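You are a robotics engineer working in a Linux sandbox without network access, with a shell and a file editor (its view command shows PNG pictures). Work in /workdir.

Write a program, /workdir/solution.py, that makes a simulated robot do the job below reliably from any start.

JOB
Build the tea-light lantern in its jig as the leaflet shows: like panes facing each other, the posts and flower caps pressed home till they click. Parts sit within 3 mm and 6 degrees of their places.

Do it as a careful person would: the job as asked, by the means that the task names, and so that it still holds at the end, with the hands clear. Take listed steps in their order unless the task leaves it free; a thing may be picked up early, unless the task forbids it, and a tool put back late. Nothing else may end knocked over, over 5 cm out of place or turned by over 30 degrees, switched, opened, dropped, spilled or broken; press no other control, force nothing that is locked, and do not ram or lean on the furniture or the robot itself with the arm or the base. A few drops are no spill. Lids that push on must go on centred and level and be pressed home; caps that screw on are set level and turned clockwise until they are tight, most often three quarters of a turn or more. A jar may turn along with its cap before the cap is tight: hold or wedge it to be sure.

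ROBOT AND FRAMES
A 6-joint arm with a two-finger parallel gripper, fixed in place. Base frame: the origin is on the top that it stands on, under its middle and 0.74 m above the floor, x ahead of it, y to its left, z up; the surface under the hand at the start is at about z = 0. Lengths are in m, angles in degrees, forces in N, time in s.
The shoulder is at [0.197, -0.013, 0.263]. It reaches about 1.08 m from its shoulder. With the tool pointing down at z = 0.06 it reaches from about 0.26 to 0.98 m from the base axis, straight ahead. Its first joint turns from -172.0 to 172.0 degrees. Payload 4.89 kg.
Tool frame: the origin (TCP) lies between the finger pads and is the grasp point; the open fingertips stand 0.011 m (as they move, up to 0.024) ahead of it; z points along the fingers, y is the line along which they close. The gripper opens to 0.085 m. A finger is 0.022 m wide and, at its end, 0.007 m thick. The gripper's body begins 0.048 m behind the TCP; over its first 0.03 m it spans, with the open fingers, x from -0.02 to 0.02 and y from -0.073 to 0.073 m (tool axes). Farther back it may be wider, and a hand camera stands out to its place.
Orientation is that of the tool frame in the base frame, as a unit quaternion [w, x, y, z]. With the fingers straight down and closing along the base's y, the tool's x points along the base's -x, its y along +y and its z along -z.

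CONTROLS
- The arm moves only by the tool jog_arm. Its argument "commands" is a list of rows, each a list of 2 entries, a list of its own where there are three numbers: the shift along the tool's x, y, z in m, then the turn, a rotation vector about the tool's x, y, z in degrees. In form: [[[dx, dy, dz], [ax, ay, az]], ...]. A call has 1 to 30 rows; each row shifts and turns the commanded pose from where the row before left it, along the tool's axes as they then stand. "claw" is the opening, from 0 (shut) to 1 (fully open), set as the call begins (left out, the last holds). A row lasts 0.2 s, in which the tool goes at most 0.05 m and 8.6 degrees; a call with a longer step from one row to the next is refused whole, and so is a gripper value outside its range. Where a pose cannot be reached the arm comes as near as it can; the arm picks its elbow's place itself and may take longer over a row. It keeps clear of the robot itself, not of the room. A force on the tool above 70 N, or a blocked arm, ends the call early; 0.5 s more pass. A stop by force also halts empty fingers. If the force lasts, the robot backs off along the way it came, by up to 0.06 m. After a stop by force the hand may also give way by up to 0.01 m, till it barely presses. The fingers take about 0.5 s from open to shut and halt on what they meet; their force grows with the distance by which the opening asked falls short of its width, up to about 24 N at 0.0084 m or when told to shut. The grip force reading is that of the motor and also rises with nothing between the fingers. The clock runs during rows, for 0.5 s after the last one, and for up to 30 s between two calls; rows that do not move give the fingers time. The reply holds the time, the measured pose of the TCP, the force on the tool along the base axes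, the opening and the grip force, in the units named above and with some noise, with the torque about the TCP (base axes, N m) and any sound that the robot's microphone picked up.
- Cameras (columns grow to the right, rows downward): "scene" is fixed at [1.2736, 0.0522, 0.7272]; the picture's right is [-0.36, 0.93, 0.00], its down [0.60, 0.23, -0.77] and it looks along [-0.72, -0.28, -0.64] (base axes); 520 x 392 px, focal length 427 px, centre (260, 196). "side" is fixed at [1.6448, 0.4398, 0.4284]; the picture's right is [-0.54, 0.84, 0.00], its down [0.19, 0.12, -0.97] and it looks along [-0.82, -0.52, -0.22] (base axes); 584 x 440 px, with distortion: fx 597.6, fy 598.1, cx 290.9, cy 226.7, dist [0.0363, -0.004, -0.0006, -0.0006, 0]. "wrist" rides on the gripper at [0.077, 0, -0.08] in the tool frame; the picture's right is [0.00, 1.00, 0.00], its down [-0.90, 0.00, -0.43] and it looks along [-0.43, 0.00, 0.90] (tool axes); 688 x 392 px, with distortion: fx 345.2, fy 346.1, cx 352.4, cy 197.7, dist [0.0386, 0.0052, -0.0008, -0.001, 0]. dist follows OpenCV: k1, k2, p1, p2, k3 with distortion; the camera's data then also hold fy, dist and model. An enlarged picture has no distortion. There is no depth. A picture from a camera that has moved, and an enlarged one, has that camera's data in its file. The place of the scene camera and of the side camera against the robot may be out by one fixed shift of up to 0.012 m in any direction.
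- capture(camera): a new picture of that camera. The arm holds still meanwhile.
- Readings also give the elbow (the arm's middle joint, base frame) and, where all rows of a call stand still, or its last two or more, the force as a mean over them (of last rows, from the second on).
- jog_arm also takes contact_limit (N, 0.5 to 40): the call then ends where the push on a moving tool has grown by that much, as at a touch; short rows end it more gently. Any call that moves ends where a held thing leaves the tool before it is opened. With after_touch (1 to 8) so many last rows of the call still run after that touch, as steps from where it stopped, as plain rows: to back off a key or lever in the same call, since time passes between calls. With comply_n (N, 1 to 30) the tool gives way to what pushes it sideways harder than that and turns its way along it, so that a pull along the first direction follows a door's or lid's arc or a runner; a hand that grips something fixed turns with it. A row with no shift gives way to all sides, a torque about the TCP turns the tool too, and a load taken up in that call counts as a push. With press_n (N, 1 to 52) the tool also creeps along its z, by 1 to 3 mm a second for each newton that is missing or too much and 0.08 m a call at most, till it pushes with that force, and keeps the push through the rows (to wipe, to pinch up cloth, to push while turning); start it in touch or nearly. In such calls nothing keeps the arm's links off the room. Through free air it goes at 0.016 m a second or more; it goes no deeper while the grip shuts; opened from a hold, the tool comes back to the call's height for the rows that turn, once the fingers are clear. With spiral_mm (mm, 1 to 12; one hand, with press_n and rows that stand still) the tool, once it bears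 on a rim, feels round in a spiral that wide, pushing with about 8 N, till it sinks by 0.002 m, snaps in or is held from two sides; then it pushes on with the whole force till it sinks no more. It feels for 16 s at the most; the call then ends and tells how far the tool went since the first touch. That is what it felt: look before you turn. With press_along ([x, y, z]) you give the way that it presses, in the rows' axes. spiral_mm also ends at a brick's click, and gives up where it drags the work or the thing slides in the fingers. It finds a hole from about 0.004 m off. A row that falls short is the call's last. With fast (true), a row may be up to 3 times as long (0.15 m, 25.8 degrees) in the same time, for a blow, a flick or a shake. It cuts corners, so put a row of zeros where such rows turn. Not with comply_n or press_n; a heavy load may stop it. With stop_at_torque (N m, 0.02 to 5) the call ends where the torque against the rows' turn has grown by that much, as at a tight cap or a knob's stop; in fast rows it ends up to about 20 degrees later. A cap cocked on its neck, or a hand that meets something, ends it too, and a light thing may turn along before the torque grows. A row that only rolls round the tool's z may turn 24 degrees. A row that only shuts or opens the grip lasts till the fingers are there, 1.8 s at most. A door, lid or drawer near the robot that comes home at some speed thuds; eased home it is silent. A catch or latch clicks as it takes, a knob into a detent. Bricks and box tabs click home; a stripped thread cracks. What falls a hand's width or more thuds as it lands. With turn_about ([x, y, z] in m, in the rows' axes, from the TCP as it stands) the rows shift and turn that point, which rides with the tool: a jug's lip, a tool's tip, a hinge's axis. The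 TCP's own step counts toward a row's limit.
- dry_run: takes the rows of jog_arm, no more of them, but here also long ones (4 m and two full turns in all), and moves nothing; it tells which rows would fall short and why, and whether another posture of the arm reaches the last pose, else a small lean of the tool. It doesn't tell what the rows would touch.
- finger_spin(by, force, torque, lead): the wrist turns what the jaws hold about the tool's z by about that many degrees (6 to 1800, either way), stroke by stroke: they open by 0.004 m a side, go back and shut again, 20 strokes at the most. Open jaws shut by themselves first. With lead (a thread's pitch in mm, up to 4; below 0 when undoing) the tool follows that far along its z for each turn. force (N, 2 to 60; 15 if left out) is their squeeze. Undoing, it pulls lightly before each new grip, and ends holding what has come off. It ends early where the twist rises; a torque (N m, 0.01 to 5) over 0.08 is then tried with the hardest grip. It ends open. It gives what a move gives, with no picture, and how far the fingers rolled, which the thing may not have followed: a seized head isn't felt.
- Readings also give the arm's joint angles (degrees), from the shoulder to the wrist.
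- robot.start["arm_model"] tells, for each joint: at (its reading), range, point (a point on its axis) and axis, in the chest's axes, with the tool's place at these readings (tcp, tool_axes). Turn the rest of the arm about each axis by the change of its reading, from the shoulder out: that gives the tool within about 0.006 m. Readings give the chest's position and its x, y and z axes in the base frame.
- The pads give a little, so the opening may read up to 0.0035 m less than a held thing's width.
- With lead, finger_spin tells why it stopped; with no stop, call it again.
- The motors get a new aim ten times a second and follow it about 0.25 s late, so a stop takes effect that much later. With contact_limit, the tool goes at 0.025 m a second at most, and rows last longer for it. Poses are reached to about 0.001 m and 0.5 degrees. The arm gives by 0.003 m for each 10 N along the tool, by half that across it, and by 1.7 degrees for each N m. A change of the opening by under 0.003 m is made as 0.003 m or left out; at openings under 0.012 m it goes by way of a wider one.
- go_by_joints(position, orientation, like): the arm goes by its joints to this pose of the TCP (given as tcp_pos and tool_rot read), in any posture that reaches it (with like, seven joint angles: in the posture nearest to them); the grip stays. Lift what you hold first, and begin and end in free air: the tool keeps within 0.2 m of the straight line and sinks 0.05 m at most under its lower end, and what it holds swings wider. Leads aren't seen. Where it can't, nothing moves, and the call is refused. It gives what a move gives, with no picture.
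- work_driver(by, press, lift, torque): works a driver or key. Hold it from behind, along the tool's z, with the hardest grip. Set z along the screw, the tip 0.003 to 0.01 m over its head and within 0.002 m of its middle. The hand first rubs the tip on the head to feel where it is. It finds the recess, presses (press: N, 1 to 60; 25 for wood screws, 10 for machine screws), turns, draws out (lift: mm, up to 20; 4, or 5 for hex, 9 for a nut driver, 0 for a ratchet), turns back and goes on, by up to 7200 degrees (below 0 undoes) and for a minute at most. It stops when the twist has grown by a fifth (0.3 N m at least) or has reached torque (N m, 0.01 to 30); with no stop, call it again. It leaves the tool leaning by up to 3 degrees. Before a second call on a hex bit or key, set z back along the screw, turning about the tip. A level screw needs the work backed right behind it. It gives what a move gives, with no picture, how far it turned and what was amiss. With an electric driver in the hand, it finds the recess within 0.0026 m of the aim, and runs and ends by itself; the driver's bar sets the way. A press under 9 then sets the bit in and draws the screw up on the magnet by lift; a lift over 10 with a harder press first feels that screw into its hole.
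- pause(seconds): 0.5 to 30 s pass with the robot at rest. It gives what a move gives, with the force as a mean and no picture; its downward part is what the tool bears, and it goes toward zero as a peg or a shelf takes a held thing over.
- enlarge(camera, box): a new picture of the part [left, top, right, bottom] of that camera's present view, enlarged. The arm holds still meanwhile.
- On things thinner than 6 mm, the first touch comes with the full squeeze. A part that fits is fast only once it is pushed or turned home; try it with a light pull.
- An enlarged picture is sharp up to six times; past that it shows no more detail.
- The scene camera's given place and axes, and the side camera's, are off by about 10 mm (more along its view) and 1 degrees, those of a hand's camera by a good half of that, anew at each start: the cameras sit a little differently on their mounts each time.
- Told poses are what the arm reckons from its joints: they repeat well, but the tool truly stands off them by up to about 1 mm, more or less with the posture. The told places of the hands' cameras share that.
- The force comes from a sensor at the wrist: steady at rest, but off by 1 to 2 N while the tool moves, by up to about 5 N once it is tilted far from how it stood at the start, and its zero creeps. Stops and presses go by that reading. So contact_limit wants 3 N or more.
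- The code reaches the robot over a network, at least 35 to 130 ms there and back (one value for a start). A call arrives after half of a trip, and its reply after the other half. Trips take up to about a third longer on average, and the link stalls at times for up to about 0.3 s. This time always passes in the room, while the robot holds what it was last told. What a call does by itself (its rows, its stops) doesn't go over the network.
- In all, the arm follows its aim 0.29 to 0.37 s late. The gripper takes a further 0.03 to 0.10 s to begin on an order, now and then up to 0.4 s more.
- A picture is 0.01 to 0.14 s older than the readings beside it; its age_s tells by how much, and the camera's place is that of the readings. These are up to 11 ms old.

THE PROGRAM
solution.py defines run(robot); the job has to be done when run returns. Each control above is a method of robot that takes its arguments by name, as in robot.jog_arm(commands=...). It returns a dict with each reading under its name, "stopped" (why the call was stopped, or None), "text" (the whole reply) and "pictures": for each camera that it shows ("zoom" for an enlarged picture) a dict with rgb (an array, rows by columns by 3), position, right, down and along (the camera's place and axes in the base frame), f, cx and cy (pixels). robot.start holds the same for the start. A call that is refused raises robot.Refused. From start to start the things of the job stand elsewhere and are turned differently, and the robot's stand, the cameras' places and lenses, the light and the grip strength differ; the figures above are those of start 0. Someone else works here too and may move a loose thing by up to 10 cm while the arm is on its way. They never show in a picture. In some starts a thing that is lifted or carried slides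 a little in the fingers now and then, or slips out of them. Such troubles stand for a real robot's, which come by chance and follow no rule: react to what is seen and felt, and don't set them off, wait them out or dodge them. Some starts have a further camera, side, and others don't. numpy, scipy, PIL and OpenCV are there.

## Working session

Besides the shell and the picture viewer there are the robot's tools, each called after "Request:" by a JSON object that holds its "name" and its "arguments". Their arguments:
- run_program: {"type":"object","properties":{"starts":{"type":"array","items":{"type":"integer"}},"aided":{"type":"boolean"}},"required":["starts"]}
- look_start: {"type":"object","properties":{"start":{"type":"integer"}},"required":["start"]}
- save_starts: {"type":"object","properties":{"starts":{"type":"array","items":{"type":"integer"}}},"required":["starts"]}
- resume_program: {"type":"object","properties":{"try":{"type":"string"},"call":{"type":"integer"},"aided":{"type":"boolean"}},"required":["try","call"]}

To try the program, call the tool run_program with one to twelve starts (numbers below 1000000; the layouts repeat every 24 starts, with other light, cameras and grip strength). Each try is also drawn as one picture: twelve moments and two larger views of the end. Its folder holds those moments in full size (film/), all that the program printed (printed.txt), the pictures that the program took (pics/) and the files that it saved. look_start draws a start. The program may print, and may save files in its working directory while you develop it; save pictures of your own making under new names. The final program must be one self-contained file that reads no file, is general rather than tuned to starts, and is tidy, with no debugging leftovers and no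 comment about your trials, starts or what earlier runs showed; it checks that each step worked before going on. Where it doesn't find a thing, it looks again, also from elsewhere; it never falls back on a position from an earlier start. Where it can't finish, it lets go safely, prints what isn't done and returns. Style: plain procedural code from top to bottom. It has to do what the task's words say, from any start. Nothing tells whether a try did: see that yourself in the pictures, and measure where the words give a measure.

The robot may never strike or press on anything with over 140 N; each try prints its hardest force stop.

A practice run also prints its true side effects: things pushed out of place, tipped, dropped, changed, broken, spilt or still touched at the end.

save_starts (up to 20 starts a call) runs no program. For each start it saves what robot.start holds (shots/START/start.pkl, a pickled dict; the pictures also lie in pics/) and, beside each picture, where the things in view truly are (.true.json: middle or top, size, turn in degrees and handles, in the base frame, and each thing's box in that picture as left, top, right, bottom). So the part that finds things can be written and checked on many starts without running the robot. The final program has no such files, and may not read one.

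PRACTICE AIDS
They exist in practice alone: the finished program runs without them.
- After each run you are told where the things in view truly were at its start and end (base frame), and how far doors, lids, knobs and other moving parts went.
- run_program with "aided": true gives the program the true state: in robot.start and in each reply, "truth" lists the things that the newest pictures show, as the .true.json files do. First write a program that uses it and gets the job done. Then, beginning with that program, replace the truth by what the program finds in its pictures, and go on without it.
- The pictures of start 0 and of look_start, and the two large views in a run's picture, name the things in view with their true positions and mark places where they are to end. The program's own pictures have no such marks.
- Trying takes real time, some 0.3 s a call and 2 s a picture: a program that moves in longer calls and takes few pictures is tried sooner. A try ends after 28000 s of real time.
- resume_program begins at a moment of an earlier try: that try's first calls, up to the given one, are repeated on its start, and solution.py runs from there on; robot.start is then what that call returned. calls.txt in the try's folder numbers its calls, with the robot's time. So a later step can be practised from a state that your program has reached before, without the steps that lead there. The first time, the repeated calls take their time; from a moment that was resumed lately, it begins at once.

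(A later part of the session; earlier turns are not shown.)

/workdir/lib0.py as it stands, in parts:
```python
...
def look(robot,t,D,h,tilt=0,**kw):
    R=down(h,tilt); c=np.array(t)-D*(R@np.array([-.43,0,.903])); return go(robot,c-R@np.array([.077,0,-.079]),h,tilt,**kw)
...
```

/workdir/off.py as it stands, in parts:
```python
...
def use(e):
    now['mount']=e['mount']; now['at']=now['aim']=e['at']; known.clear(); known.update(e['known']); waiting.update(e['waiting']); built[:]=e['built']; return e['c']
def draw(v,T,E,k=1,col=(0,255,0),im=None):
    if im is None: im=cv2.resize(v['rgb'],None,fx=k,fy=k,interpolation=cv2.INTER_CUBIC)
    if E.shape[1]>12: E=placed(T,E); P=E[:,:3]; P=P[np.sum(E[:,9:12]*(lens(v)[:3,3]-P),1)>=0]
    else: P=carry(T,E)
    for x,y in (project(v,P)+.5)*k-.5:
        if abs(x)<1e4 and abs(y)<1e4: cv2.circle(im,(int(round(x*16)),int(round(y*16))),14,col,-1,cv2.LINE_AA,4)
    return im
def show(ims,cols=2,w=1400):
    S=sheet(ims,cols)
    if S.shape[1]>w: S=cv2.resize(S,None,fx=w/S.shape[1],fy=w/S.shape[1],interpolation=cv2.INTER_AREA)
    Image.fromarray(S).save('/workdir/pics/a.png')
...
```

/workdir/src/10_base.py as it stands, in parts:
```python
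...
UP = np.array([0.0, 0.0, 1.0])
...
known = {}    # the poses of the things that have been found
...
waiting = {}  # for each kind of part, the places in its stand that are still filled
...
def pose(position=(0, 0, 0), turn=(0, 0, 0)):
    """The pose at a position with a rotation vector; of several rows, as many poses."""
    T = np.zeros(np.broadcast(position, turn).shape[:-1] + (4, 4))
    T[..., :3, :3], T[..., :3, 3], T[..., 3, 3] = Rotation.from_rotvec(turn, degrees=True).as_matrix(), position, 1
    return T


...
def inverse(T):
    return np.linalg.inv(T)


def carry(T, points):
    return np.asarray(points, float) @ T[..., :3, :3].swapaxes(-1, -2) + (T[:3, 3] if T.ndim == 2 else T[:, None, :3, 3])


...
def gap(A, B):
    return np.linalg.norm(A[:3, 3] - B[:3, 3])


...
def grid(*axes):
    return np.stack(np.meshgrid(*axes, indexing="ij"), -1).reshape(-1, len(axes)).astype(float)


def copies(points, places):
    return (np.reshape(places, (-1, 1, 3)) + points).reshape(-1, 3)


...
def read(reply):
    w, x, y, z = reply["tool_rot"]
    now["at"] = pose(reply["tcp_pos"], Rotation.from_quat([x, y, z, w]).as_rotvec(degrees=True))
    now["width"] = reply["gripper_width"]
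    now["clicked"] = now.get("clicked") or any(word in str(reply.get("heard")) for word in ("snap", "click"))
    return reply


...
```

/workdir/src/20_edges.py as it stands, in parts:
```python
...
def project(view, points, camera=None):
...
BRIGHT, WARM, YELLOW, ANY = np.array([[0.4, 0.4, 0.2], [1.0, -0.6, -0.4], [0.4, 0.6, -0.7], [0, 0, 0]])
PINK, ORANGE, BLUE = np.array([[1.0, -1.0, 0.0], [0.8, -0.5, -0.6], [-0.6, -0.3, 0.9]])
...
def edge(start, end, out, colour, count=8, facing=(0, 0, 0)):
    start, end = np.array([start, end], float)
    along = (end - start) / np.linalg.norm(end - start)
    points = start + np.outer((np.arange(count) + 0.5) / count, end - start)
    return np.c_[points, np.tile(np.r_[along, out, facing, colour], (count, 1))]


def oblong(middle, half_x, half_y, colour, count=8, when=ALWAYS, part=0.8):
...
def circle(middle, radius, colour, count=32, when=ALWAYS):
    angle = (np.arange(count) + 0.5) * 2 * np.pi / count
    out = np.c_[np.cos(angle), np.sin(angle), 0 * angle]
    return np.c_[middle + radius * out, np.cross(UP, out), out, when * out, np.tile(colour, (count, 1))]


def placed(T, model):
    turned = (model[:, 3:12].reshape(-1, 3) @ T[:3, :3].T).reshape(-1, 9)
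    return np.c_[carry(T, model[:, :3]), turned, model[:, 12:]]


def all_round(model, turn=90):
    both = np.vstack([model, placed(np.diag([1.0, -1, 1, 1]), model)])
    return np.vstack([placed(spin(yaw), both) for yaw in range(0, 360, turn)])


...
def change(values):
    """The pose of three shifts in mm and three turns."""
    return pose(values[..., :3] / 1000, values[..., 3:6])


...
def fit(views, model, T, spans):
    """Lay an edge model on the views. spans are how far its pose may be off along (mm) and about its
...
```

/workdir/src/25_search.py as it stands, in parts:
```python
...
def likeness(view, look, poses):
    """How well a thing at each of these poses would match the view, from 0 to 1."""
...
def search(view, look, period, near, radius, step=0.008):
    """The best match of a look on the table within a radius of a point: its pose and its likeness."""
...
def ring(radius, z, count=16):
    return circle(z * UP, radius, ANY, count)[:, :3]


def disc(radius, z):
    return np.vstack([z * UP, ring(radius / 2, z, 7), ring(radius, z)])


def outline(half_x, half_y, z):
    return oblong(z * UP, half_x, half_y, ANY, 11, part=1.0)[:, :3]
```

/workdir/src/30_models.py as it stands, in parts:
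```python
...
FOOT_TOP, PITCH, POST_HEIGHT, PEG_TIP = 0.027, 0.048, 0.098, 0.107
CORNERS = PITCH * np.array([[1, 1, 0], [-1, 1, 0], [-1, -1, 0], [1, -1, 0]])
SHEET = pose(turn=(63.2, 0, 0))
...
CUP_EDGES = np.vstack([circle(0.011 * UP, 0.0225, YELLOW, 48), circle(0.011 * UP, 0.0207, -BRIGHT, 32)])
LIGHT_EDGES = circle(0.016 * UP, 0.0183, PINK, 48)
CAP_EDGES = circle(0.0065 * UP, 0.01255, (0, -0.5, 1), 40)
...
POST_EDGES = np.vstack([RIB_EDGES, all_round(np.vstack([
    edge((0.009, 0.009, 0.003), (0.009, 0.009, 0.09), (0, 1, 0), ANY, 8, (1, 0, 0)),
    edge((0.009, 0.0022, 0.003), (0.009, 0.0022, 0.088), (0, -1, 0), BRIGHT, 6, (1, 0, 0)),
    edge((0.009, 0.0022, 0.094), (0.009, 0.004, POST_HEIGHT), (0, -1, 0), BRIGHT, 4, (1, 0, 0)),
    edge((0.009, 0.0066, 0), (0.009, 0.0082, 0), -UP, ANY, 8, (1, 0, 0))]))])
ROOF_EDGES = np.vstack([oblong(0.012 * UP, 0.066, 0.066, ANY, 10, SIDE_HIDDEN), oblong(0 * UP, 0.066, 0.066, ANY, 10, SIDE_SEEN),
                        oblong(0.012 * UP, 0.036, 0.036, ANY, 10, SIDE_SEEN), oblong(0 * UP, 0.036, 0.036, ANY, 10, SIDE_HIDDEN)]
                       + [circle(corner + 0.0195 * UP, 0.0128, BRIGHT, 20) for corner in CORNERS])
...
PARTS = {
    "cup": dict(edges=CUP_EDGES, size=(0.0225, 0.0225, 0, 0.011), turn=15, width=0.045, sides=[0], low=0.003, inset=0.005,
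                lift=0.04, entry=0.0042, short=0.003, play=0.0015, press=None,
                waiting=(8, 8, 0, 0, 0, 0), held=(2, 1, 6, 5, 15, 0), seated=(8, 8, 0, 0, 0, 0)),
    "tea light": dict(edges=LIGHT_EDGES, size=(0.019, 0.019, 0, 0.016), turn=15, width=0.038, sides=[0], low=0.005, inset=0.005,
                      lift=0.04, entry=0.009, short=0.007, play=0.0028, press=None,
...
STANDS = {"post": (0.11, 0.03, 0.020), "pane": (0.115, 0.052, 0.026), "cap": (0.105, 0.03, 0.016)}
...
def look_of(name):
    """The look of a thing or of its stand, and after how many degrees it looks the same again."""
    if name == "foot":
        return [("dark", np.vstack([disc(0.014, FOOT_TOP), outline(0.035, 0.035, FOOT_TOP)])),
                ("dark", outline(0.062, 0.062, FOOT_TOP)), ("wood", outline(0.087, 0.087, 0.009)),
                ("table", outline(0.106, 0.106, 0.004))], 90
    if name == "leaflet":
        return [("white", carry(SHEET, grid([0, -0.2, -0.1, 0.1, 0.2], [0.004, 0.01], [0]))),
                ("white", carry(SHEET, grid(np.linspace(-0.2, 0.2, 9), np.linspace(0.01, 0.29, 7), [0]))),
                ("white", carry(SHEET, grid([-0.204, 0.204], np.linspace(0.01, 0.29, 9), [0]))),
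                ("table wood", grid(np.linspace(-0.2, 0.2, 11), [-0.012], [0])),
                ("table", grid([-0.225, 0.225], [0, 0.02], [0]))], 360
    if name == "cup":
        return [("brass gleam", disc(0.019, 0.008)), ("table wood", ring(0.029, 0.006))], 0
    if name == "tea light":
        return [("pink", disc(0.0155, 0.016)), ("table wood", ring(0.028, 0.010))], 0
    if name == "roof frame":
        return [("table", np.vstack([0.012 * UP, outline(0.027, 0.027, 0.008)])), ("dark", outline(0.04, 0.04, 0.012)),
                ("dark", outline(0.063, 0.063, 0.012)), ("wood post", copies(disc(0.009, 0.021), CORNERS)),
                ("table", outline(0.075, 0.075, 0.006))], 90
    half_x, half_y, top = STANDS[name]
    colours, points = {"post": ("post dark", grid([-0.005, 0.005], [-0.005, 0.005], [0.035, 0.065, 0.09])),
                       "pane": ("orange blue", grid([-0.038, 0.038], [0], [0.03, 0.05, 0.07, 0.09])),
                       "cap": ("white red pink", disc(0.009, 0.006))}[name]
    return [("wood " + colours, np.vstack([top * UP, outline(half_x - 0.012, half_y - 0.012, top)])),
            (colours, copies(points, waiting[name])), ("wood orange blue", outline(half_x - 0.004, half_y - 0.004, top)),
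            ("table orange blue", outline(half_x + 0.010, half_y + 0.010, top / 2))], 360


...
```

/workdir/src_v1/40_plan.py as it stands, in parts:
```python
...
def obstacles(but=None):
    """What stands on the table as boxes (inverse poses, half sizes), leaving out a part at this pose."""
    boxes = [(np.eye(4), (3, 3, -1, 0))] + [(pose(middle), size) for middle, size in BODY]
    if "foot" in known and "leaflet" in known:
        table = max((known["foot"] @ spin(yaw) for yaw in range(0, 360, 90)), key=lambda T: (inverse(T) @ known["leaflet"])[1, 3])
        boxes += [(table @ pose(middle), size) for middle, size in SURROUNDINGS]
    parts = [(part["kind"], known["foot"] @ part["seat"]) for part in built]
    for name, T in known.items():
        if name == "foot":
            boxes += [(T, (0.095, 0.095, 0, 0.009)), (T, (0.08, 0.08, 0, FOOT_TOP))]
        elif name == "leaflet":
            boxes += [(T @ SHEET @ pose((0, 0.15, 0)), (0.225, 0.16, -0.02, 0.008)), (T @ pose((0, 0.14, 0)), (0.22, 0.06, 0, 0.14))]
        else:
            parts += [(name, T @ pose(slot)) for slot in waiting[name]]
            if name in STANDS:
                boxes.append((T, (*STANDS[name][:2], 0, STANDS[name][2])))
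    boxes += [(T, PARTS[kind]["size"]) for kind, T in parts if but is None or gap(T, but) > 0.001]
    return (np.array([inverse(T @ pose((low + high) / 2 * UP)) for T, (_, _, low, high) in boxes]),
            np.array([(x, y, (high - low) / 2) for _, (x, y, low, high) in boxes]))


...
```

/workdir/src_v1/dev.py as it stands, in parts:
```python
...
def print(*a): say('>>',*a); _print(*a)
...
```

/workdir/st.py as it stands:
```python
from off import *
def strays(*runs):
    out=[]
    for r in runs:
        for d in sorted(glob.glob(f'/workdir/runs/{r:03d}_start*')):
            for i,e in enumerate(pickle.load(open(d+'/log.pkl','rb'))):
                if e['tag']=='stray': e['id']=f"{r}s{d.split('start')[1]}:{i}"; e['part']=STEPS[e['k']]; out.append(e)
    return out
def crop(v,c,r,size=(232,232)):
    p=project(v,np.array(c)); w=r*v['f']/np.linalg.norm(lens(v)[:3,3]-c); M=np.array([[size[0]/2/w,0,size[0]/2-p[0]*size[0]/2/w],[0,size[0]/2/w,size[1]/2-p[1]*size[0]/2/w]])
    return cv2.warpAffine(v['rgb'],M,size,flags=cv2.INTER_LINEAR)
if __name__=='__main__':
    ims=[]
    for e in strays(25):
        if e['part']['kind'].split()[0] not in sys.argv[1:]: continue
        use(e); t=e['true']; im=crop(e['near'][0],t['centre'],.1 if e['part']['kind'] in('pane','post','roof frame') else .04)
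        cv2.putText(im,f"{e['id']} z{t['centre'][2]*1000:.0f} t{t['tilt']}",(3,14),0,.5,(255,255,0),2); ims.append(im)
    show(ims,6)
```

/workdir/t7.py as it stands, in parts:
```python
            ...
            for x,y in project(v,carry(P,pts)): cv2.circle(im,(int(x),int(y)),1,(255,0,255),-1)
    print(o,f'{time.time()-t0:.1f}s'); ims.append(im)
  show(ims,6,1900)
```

View /workdir/pics/a.png

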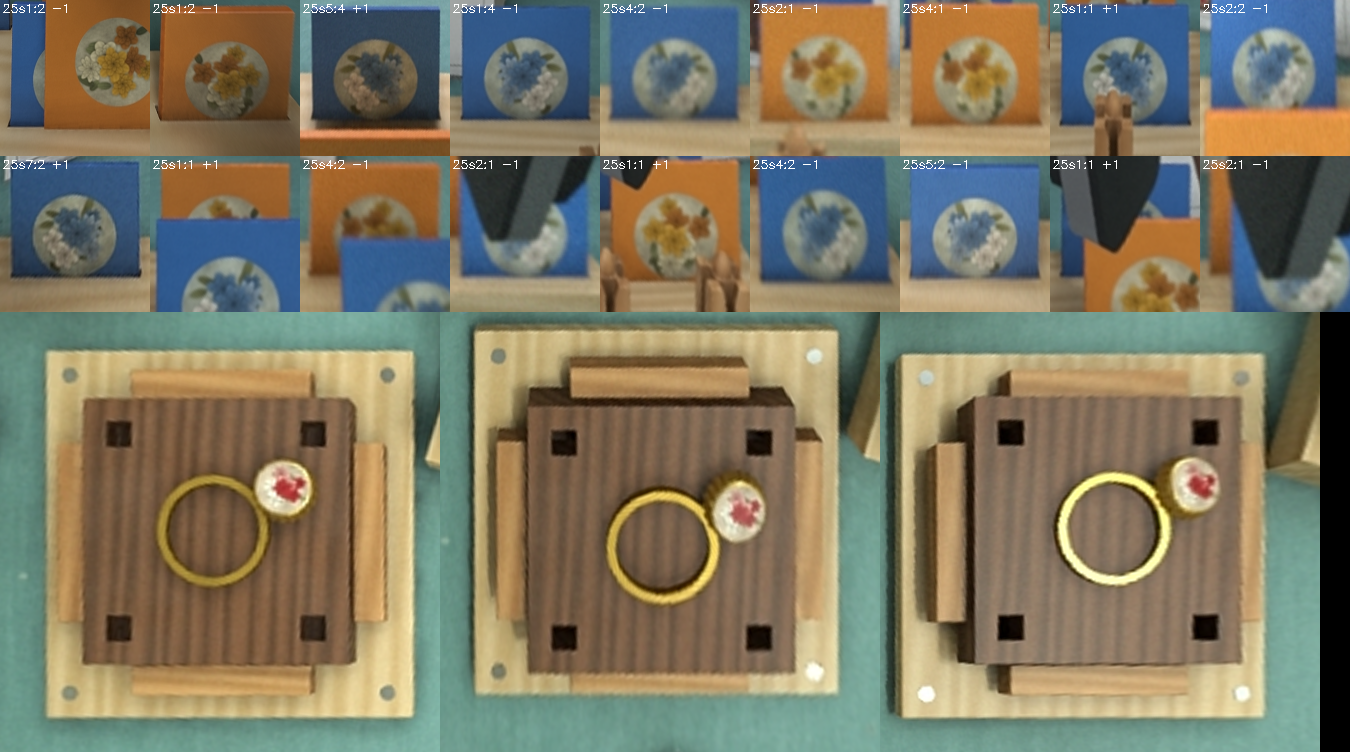

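```bash
cd /workdir && cat > t25.py <<'EOF'
from st import *
import time
def distances(points, boxes):
    frames, halves = boxes
    outside = np.abs(carry(frames, points)) - halves[:, None]
    return np.linalg.norm(np.maximum(outside, 0), axis=2) + np.minimum(outside.max(2), 0)
UPRIGHT=pose(turn=(90,0,0))
def face(points): return carry(pose((0,0,.048),(90,0,0)),points)
def lies_of(part):
    kind=part['kind']
    if kind=='cup': return [(1,[("brass gleam", disc(0.019, 0.008)),("brass gleam", ring(0.02, 0.011)), ("not brass gleam", ring(0.026, 0.009))],CUP_EDGES)]
    if kind=='tea light': return [(1,[("pink", disc(0.016, 0.016)), ("not pink", ring(0.021, 0.016))],LIGHT_EDGES)]
    if kind=='roof frame': return [(1,[("dark", outline(0.04, 0.04, 0.012)),("dark", outline(0.063, 0.063, 0.012)), ("wood post", copies(disc(0.009, 0.021), CORNERS)),("not dark", outline(0.027, 0.027, 0.008)),("not dark", outline(0.073, 0.073, 0.006))],ROOF_EDGES)]
    if kind=='cap': return [(1,[("red pink",disc(.004,.0065)),("white red pink",disc(.0105,.0065)),("not white red pink",ring(.0145,.004))],CAP_EDGES),
                            (-1,[("brass gleam",disc(.01,.004)),("brass gleam orange",ring(.0135,.001)),("not brass gleam orange",ring(.018,.001))],circle(0*UP,.0155,YELLOW,40))]
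    if kind=='pane':
        c=part['colour']; col={'orange':ORANGE,'blue':BLUE}[c]
        return [(0,[(c,face(outline(.038,.043,0))),('not '+c,face(outline(.049,.055,0))),('not '+c,face(ring(.022,0)))],placed(pose((0,0,.048),(90,0,0)),oblong(0*UP,.0428,.0483,col,12)))]
    if kind=='post':
        return [(0,[("post dark",grid([0],[0],np.linspace(-.009,.103,15))),("post",grid([-.0065,.0065],[-.0065,.0065],np.linspace(.003,.095,8))),("not post",np.vstack([ring(.017,z,4) for z in np.linspace(0,.1,8)])),("not post",grid([0],[0],[-.017,.112]))],POST_EDGES)]
def search_in_space(views, look, upward, middle, near, taken, boxes):
    def scores(poses):
        middles=carry(poses,[middle])[:,0]
        free = np.all(np.linalg.norm(middles[:, None] - taken, axis=2) > 0.02, 1) & (upward*poses[:, 2, 2] > -0.1) & (distances(middles,boxes).min(0)>-.002)
        score=np.zeros(len(poses)); score[free]=np.prod([0.1+0.9*likeness(view, look, poses[free]) for view in views], 0) ** (1 / len(views))
        return score
    colours, points = look[0]
    across = np.arange(-0.24, 0.24, 0.005)
    spots = grid(near[0] + across, near[1] + across, np.arange(0.002, 0.16, 0.005))
    weights=np.prod([0.02+likeness(view, [(colours, np.zeros((1, 3)))], pose(spots)) for view in views],0)**2
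    dice = np.random.default_rng(0); N=10000
    poses = pose(dice.choice(spots, N,p=weights/weights.sum()), Rotation.random(N, dice).as_rotvec(degrees=True)) @ pose(-dice.choice(points,N)) @ pose(middle)
    back=pose(-middle); size=np.linalg.norm(points-middle,axis=1).max()
    poses = poses[np.argsort(-scores(poses@back))[:60]]
    for spread in np.geomspace(0.4, 0.02, 20):
        moves = dice.normal(size=(30, 6)) * spread * ([1000 * max(size,.015)] * 3 + [57] * 3) * np.linspace(0, 1, 30)[:, None]
        tries = poses[:, None] @ change(moves)
        poses = tries[np.arange(len(poses)), scores(tries.reshape(-1, 4, 4)@back).reshape(len(poses), -1).argmax(1)]
    final = scores(poses@back); o=np.argsort(-final)
    return poses[o]@back, final[o]
def mid(part): return (part['size'][2]+part['size'][3])/2*UP
def setup(e):
    use(e); part=e['part']; kind=part['kind']
    for n in list(known):
        if n in PARTS and n not in STANDS and not len(waiting[n]): del known[n]
    taken=np.array([[9,9,9]]+[carry(known[kind]@pose(s),mid(part)) for s in waiting[kind] if kind in known]+[c for c in e['old'] if np.linalg.norm(np.subtract(c,e['true']['centre']))>.025])
    return part,taken
import re
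src=open('src/40_plan.py').read()
exec(re.search(r'^def obstacles.*?(?=^def )',src,re.S|re.M).group(0).replace('(T, (0.095, 0.095, 0, 0.009)), (T, (0.08, 0.08, 0, FOOT_TOP))','(T, (0.093, 0.093, 0, 0.009)), (T, (0.067, 0.067, 0, FOOT_TOP)),(T,(.081,.045,0,.021)),(T,(.045,.081,0,.021))'))
def err(part,T,t):
    c=carry(T,mid(part) if part['kind']!='roof frame' else .0105*UP); return np.linalg.norm(c-t['centre'])*1000, np.degrees(np.arccos(np.clip(T[2,2],-1,1)))
if __name__=='__main__':
  for e in strays(25):
    if e['part']['kind'].split()[0] not in sys.argv[1:]: continue
    part,taken=setup(e); t=e['true']; out=f"{e['id']:8} t{t['tilt']:<3}"
    for which in('far','near'):
        V=e[which]; t0=time.time(); near=e['target'] if which=='far' else np.array(t['centre'])
        R=[search_in_space(V,look,up,mid(part),near,taken,obstacles())+(E,) for up,look,E in lies_of(part)]
        R.sort(key=lambda r:-r[1][0]); P,S,E=R[0]; d,tl=err(part,P[0],t)
        out+=f" | {S[0]:.2f}"+(f"({R[1][1][0]:.2f})" if len(R)>1 else '')+f" d{d:3.0f} t{tl:3.0f}"
    print(out,f'{time.time()-t0:.1f}s')
EOF
python3 t25.py cap > /tmp/a.txt & python3 t25.py cup tea roof; wait; cat /tmp/a.txt
```

```text
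25s0:5   t0   | 0.95 d  2 t  6 | 0.93 d  2 t  4 0.9s
25s0:7   t0   | 0.95 d  0 t  1 | 0.96 d  2 t  3 0.8s
25s0:12  t8   | 0.86 d  3 t  6 | 0.84 d  3 t  9 2.1s
25s1:6   t0   | 0.96 d  3 t  7 | 0.95 d  3 t  9 1.1s
25s1:8   t0   | 0.95 d  1 t  2 | 0.96 d  2 t  6 0.9s
25s1:11  t0   | 0.85 d  2 t  3 | 0.84 d  1 t  2 1.9s
25s2:6   t0   | 0.96 d  2 t  4 | 0.97 d  1 t  7 1.0s
25s2:8   t0   | 0.96 d  1 t  1 | 0.96 d  2 t  2 0.9s
25s2:13  t4   | 0.85 d  1 t  4 | 0.78 d  5 t  5 2.1s
25s4:6   t34  | 0.91 d  5 t 25 | 0.92 d  2 t 23 1.0s
25s4:8   t0   | 0.96 d  0 t  1 | 0.96 d  2 t  1 1.0s
25s5:6   t0   | 0.95 d  1 t 10 | 0.95 d  2 t 11 1.1s
25s5:8   t0   | 0.95 d  2 t  4 | 0.96 d  2 t  5 0.9s
25s7:6   t0   | 0.98 d  2 t  7 | 0.96 d  1 t  9 1.0s
25s7:8   t0   | 0.94 d  1 t  2 | 0.96 d  2 t  2 1.0s
25s7:13  t0   | 0.86 d  3 t  1 | 0.85 d  1 t  1 2.1s
25s0:0   t8   | 0.88(0.81) d  2 t  8 | 0.84(0.71) d  5 t 58 1.6s
25s0:2   t180 | 0.91(0.45) d  3 t169 | 0.94(0.25) d  1 t168 1.7s
25s0:6   t180 | 0.89(0.87) d176 t 39 | 0.92(0.10) d  0 t170 1.9s
25s0:9   t180 | 0.93(0.89) d  1 t176 | 0.96(0.25) d  0 t170 1.9s
25s1:0   t0   | 0.89(0.83) d181 t 56 | 0.90(0.65) d  1 t 12 2.1s
25s1:3   t0   | 0.84(0.83) d121 t103 | 0.88(0.70) d  1 t 13 1.8s
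25s1:7   t0   | 0.85(0.84) d  2 t 26 | 0.91(0.63) d  2 t  7 1.9s
25s1:10  t180 | 0.88(0.86) d 92 t 75 | 0.96(0.75) d  1 t178 2.1s
25s2:0   t180 | 0.89(0.88) d  1 t170 | 0.93(0.26) d  2 t167 1.8s
25s2:3   t0   | 0.88(0.80) d113 t 95 | 0.92(0.74) d  1 t  4 1.9s
25s2:7   t150 | 0.84(0.40) d  1 t143 | 0.95(0.16) d  1 t153 2.2s
25s2:10  t0   | 0.84(0.70) d  4 t 34 | 0.91(0.69) d  2 t  5 1.9s
25s4:0   t0   | 0.76(0.54) d  3 t 16 | 0.87(0.82) d  2 t 19 1.9s
25s4:3   t0   | 0.87(0.81) d228 t 91 | 0.88(0.63) d  2 t 18 1.6s
25s4:7   t180 | 0.91(0.87) d  1 t177 | 0.94(0.54) d  2 t172 1.8s
25s4:10  t0   | 0.83(0.56) d  1 t 13 | 0.91(0.69) d  1 t  4 1.8s
25s5:0   t180 | 0.93(0.31) d  2 t177 | 0.96(0.16) d  1 t170 1.8s
25s5:3   t180 | 0.90(0.30) d  1 t169 | 0.94(0.17) d  1 t166 1.8s
25s5:7   t139 | 0.61(0.25) d168 t101 | 0.92(0.17) d  3 t153 1.8s
25s7:0   t0   | 0.89(0.59) d158 t 95 | 0.89(0.64) d  1 t  3 1.8s
25s7:3   t180 | 0.88(0.63) d281 t 79 | 0.95(0.16) d  0 t174 1.7s
25s7:7   t180 | 0.85(0.40) d  4 t169 | 0.96(0.16) d  2 t173 1.7s
25s7:10  t180 | 0.92(0.33) d  1 t170 | 0.97(0.31) d  1 t175 1.9s
```

```bash
cd /workdir && python3 t25.py pane > /tmp/a.txt & cd /workdir && python3 t25.py post; wait; cat /tmp/a.txt
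```

```text
25s0:1   t103 | 0.82 d  2 t103 | 0.73 d  5 t 72 1.1s
25s0:3   t88  | 0.81 d  4 t 87 | 0.83 d  2 t 92 1.1s
25s0:10  t90  | 0.77 d151 t 94 | 0.72 d  3 t 88 1.3s
25s1:1   t100 | 0.75 d113 t 97 | 0.76 d  3 t 99 1.3s
25s1:4   t90  | 0.72 d 71 t172 | 0.75 d  2 t 91 1.2s
25s2:1   t102 | 0.80 d  5 t 81 | 0.80 d  4 t 99 1.3s
25s2:4   t90  | 0.72 d158 t 82 | 0.80 d  2 t 90 1.2s
25s2:11  t90  | 0.74 d137 t101 | 0.82 d  3 t 91 1.3s
25s4:1   t90  | 0.77 d  3 t 95 | 0.78 d  4 t 92 1.3s
25s4:4   t0   | 0.76 d118 t106 | 0.78 d  2 t177 1.3s
25s4:11  t111 | 0.75 d 76 t 69 | 0.74 d 85 t 82 1.0s
25s5:1   t90  | 0.69 d153 t 76 | 0.76 d  3 t 86 1.0s
25s5:4   t90  | 0.70 d141 t138 | 0.78 d  4 t 90 1.1s
25s5:10  t0   | 0.76 d  3 t  1 | 0.78 d  1 t  2 1.1s
25s7:1   t96  | 0.74 d193 t 92 | 0.76 d  3 t 90 1.0s
25s7:4   t0   | 0.80 d  3 t179 | 0.75 d128 t 93 1.2s
25s7:11  t90  | 0.79 d  1 t 89 | 0.78 d  6 t 90 1.2s
25s0:4   t93  | 0.92 d  2 t 92 | 0.98 d  3 t 91 1.2s
25s0:8   t73  | 0.89 d  2 t106 | 0.85 d  4 t105 1.2s
25s0:11  t79  | 0.73 d 37 t 51 | 0.99 d  3 t 83 1.2s
25s1:2   t90  | 0.72 d  2 t117 | 0.74 d  9 t 53 1.4s
25s1:5   t94  | 0.95 d  3 t 94 | 0.98 d  3 t 87 1.3s
25s1:9   t90  | 0.81 d  3 t 94 | 0.94 d  4 t 90 1.3s
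25s2:2   t90  | 0.70 d164 t 16 | 0.93 d  3 t 90 1.3s
25s2:5   t95  | 0.94 d  3 t 87 | 0.99 d  1 t 88 1.3s
25s2:9   t90  | 0.89 d  3 t 87 | 0.89 d  4 t 90 1.2s
25s2:12  t90  | 0.84 d  8 t 85 | 0.98 d  2 t 92 1.1s
25s4:2   t90  | 0.71 d149 t104 | 0.86 d  4 t 89 1.1s
25s4:5   t65  | 0.94 d  3 t 66 | 0.98 d  4 t 67 1.2s
25s4:9   t90  | 0.92 d  2 t 89 | 0.93 d  3 t 93 1.1s
25s4:12  t84  | 0.87 d101 t 90 | 0.93 d  4 t 87 1.2s
25s5:2   t90  | 0.91 d  3 t 90 | 0.92 d  3 t 90 1.3s
25s5:5   t90  | 0.91 d  3 t 89 | 0.98 d  2 t 88 1.3s
25s5:9   t90  | 0.75 d  1 t 89 | 0.85 d  3 t 92 1.4s
25s5:11  t90  | 0.89 d  6 t 88 | 0.97 d  2 t 89 1.3s
25s7:2   t89  | 0.88 d  4 t 92 | 0.90 d  5 t 93 1.4s
25s7:5   t98  | 0.94 d  2 t 97 | 0.98 d  2 t 83 1.4s
25s7:9   t90  | 0.75 d  4 t 92 | 0.74 d  5 t 83 1.5s
25s7:12  t90  | 0.69 d 97 t104 | 0.72 d  8 t 20 1.4s
```

```bash
cd /workdir && cat > t26.py <<'EOF'
from t25 import *
from scipy.spatial import cKDTree
TENON=all_round(np.vstack([edge((0.006,0.006,-0.011),(0.006,0.006,-0.002),(0,1,0),ANY,5,(1,0,0)),edge((0.006,0,-0.012),(0.006,0.005,-0.012),-UP,ANY,5,(1,0,0))]))
def lies_of(part):
    kind=part['kind']
    if kind=='cup': return [(1,[("brass gleam", disc(0.019, 0.006)),("brass gleam", ring(0.02, 0.011)), ("not brass gleam", ring(0.026, 0.009))],CUP_EDGES)]
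    if kind=='tea light': return [(1,[("pink", disc(0.016, 0.016)), ("not pink", ring(0.021, 0.016))],LIGHT_EDGES)]
    if kind=='roof frame': return [(1,[("dark", outline(0.063, 0.063, 0.012)),("dark", outline(0.04, 0.04, 0.012)), ("wood post", copies(disc(0.009, 0.021), CORNERS)),("not dark", outline(0.027, 0.027, 0.008)),("not dark", outline(0.073, 0.073, 0.006))],ROOF_EDGES)]
    if kind=='cap': return [(1,[("white red pink",disc(.0105,.0065)),("red pink",disc(.004,.0065)),("not white red pink",ring(.0145,.004))],CAP_EDGES),
                            (-1,[("brass gleam",disc(.01,.004)),("brass gleam orange",ring(.0135,.001)),("not brass gleam orange",ring(.018,.001))],circle(0*UP,.0153,YELLOW,40))]
    if kind=='pane':
        c=part['colour']; col={'orange':ORANGE,'blue':BLUE}[c]
        return [(0,[(c,face(outline(.039,.0445,0))),('not '+c,face(outline(.048,.0535,0))),('not '+c,face(ring(.023,0)))],placed(pose((0,0,.048),(90,0,0)),oblong(0*UP,.0428,.0483,col,12)))]
    if kind=='post':
        return [(0,[("post dark",grid([0],[0],np.linspace(-.009,.103,15))),("post",grid([-.0065,.0065],[-.0065,.0065],np.linspace(.003,.095,8))),("not post",np.vstack([ring(.017,z,4) for z in np.linspace(0,.1,8)])),("not post",grid([0],[0],[-.017,.112]))],np.vstack([POST_EDGES,TENON]))]
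def search_in_space(views, look, upward, size, near, taken, boxes):
    hx,hy,bottom,top=size; middle=(bottom+top)/2*UP
    body=np.vstack([middle,oblong(bottom*UP,hx,hy,ANY,1)[:,:3],oblong(top*UP,hx,hy,ANY,1)[:,:3]])
    def scores(poses):
        score=np.zeros(len(poses))
        free = (taken.query(carry(poses,[middle])[:,0])[0] > 0.02) & (upward*poses[:, 2, 2] > -0.1+.6*abs(upward))
        score[free]=np.prod([0.1+0.9*likeness(view, look, poses[free]) for view in views], 0) ** (1 / len(views))
        good=score>.3
        clear=distances(carry(poses[good],body).reshape(-1,3),boxes).min(0).reshape(-1,len(body)).min(1)
        score[good]/=1+(np.maximum(abs(clear)-.004,0)/.015)**2
        return score
    colours, points = look[0]
    across = np.arange(-0.24, 0.24, 0.005)
    spots = grid(near[0] + across, near[1] + across, np.arange(0.002, 0.16, 0.005))
    weights=np.prod([0.02+likeness(view, [(colours, np.zeros((1, 3)))], pose(spots)) for view in views],0)**2*(taken.query(spots,distance_upper_bound=.03)[0]>.02)
    dice = np.random.default_rng(0); N=10000
    poses = pose(dice.choice(spots, N,p=weights/weights.sum()), Rotation.random(N, dice).as_rotvec(degrees=True)) @ pose(-dice.choice(points,N)) @ pose(middle)
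    back=pose(-middle); size=np.linalg.norm(body-middle,axis=1).max()
    poses = poses[np.argsort(-scores(poses@back))[:60]]
    for spread in np.geomspace(0.4, 0.02, 20):
        moves = dice.normal(size=(30, 6)) * spread * ([1000 * size] * 3 + [57] * 3) * np.linspace(0, 1, 30)[:, None]
        tries = poses[:, None] @ change(moves)
        poses = tries[np.arange(len(poses)), scores(tries.reshape(-1, 4, 4)@back).reshape(len(poses), -1).argmax(1)]
    final = scores(poses@back); o=np.argsort(-final); out=[]
    for T,s in zip(poses[o],final[o]):
        if s>.5 and all(gap(T,U)>.01 for U,_ in out): out.append((T,s))
    return [(T@back,s) for T,s in out[:6]]
SPANS={'cup':(4,4,4,12,12,0),'tea light':(4,4,4,12,12,0),'cap':(3,3,3,20,20,0),'roof frame':(4,4,5,5,5,4),'pane':(5,5,5,6,6,6),'post':(3,3,6,5,5,45)}
def best(V,part,near,taken,verbose=False):
    out=[]; m=pose(mid(part))
    for up,look,E in lies_of(part):
        for T,s in search_in_space(V,look,up,part['size'],near,taken,obstacles()):
            for a in {'post':(0,180),'pane':(0,90)}.get(part['kind'],(0,)):
                F,share,_=fit(V,placed(inverse(m),E),T@m@pose(turn=(0,a,0)),SPANS[part['kind']]); F=F@inverse(m)
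                l=np.prod([0.1+0.9*likeness(v,look,F[None])[0] for v in V])**(1/len(V))
                out.append((share*l,share,l,F,E))
    return sorted(out,key=lambda o:-o[0])
def tree(taken): return cKDTree(np.vstack([taken,carry(known['leaflet']@SHEET,grid(np.arange(-.2,.21,.02),np.arange(.03,.3,.02),[0]))]))
if __name__=='__main__':
  for e in strays(25):
    if e['part']['kind'].split()[0] not in sys.argv[1:]: continue
    part,taken=setup(e); t=e['true']; out=f"{e['id']:8} t{t['tilt']:<3}"
    for which in('far','near'):
        V=e[which]; t0=time.time(); near=e['target'] if which=='far' else np.array(t['centre'])
        R=best(V,part,near,tree(taken))
        if not R: out+=' | none'; continue
        _,s,l,F,_=R[0]; d,tl=err(part,F,t); other=max([r[0] for r in R if gap(r[3],F)>.01],default=0)
        out+=f" | {s:.2f}*{l:.2f}={s*l:.2f}({other:.2f}) d{d:4.1f} t{tl:3.0f}"
    print(out,f'{time.time()-t0:.0f}s')
EOF
python3 t26.py cap cup tea roof > /tmp/a.txt & python3 t26.py post pane; wait; cat /tmp/a.txt
```

```text
25s0:1   t103 | 0.62*0.78=0.48(0.28) d 0.5 t103 | 0.51*0.71=0.36(0.32) d 0.7 t103 5s
25s0:3   t88  | 0.66*0.79=0.52(0.40) d 0.3 t 88 | 0.55*0.79=0.44(0.36) d 0.4 t 88 5s
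25s0:4   t93  | 0.24*0.68=0.16(0.16) d337.5 t171 | 0.77*0.98=0.75(0.30) d 0.9 t 93 3s
25s0:8   t73  | 0.85*0.88=0.76(0.73) d 0.2 t106 | 0.88*0.83=0.73(0.72) d 0.8 t 73 3s
25s0:10  t90  | 0.66*0.73=0.48(0.38) d 0.6 t 90 | 0.53*0.64=0.34(0.29) d 0.5 t 90 5s
25s0:11  t79  | 0.44*0.67=0.29(0.28) d38.3 t126 | 0.78*0.97=0.77(0.28) d 0.5 t102 3s
25s1:1   t100 | 0.44*0.64=0.28(0.21) d 0.3 t 99 | 0.47*0.65=0.30(0.25) d 0.6 t100 5s
25s1:2   t90  | 0.61*0.75=0.46(0.29) d 0.3 t 89 | 0.53*0.78=0.42(0.20) d 1.0 t 91 3s
25s1:4   t90  | 0.30*0.67=0.20(0.19) d 8.7 t 83 | 0.51*0.72=0.36(0.22) d 0.3 t 90 5s
25s1:5   t94  | 1.00*0.89=0.89(0.32) d 1.6 t 86 | 0.73*0.98=0.71(0.21) d 1.3 t 94 3s
25s1:9   t90  | 0.85*0.80=0.68(0.35) d 0.2 t 90 | 0.74*0.92=0.68(0.31) d 0.5 t 89 3s
25s2:1   t102 | 0.45*0.73=0.33(0.31) d 2.5 t 78 | 0.52*0.73=0.38(0.31) d 0.8 t102 5s
25s2:2   t90  | 0.31*0.63=0.19(0.14) d163.4 t 90 | 0.77*0.93=0.71(0.71) d 0.6 t 90 3s
25s2:4   t90  | 0.31*0.69=0.21(0.18) d142.9 t 87 | 0.55*0.73=0.40(0.23) d 0.3 t 90 5s
25s2:5   t95  | 0.97*0.82=0.79(0.31) d 1.6 t 95 | 0.74*0.98=0.72(0.35) d 1.3 t 95 3s
25s2:9   t90  | 0.98*0.88=0.86(0.35) d 0.5 t 89 | 0.87*0.88=0.76(0.32) d 0.4 t 90 3s
25s2:11  t90  | 0.55*0.69=0.38(0.28) d 1.2 t 90 | 0.52*0.72=0.37(0.16) d 0.5 t 90 4s
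25s2:12  t90  | 0.83*0.78=0.64(0.31) d 2.0 t 90 | 0.70*0.98=0.69(0.30) d 0.6 t 90 2s
25s4:1   t90  | 0.35*0.71=0.25(0.21) d 6.9 t 95 | 0.28*0.73=0.21(0.18) d 5.2 t 95 4s
25s4:2   t90  | 0.27*0.66=0.18(0.17) d149.6 t 88 | 0.72*0.85=0.61(0.27) d 1.0 t 90 3s
25s4:4   t0   | 0.29*0.73=0.22(0.21) d113.7 t 88 | 0.54*0.74=0.40(0.15) d 0.9 t  0 5s
25s4:5   t65  | 0.83*0.86=0.71(0.24) d 0.5 t 66 | 0.74*0.98=0.72(0.72) d 0.7 t 65 3s
25s4:9   t90  | 0.80*0.91=0.73(0.33) d 0.7 t 90 | 0.75*0.93=0.70(0.25) d 0.8 t 89 3s
25s4:11  t111 | 0.54*0.69=0.37(0.32) d 1.1 t111 | 0.41*0.69=0.28(0.14) d 0.5 t111 5s
25s4:12  t84  | 0.83*0.77=0.64(0.21) d100.1 t 91 | 0.73*0.88=0.64(0.62) d100.0 t 89 3s
25s5:1   t90  | 0.28*0.65=0.18(0.18) d163.4 t101 | 0.28*0.72=0.20(0.16) d 4.1 t 86 5s
25s5:2   t90  | 0.81*0.89=0.72(0.72) d 0.5 t 90 | 0.66*0.91=0.60(0.31) d 0.5 t 90 3s
25s5:4   t90  | 0.62*0.59=0.37(0.22) d 0.5 t 90 | 0.52*0.66=0.34(0.18) d 0.5 t 90 4s
25s5:5   t90  | 0.22*0.62=0.14(0.12) d81.5 t133 | 0.69*0.98=0.67(0.66) d 1.0 t 89 3s
25s5:9   t90  | 0.74*0.72=0.53(0.44) d 0.7 t 90 | 0.61*0.74=0.45(0.45) d 1.5 t 90 3s
25s5:10  t0   | 0.59*0.73=0.43(0.26) d 0.3 t  1 | 0.61*0.73=0.45(0.36) d 0.7 t  0 4s
25s5:11  t90  | 0.15*0.68=0.10(0.09) d289.8 t 92 | 0.72*0.93=0.67(0.25) d 0.9 t 90 2s
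25s7:1   t96  | 0.44*0.68=0.30(0.25) d 6.1 t 96 | 0.43*0.72=0.31(0.22) d 3.3 t 84 4s
25s7:2   t89  | 0.68*0.87=0.59(0.34) d 1.3 t 89 | 0.85*0.87=0.74(0.35) d 1.2 t 91 3s
25s7:4   t0   | 0.69*0.77=0.53(0.26) d 0.7 t  0 | 0.36*0.70=0.25(0.18) d 4.5 t  3 4s
25s7:5   t98  | 0.92*0.83=0.77(0.22) d 1.2 t 82 | 0.68*0.97=0.66(0.29) d 1.0 t 82 3s
25s7:9   t90  | 0.68*0.70=0.48(0.45) d 2.2 t 90 | 0.39*0.69=0.27(0.21) d 8.6 t  3 2s
25s7:11  t90  | 0.56*0.77=0.43(0.35) d 0.7 t 90 | 0.47*0.76=0.36(0.31) d 0.7 t 90 4s
25s7:12  t90  | 0.21*0.63=0.13(0.10) d72.2 t100 | 0.19*0.62=0.12(0.11) d45.8 t 78 3s
```

```bash
cd /workdir && cat /tmp/a.txt | cut -c1-120 | head -40; cat > t27.py <<'EOF'
from t26 import *
ims=[]
for e in strays(25):
    if e['id'] in sys.argv[1:]:
        part,taken=setup(e); R=best(e['near'],part,np.array(e['true']['centre']),tree(taken)); _,s,l,F,E=R[0]
        for v in e['near']:
            im=draw(v,F,E,2); c=project(v,carry(F,mid(part)))*2; x,y=int(np.clip(c[0]-232,0,1376-464)),int(np.clip(c[1]-200,0,784-400)); ims.append(im[y:y+400,x:x+464])
show(ims,3)
EOF
python3 t27.py 25s2:4 25s5:1
```

```text
(no output)
```

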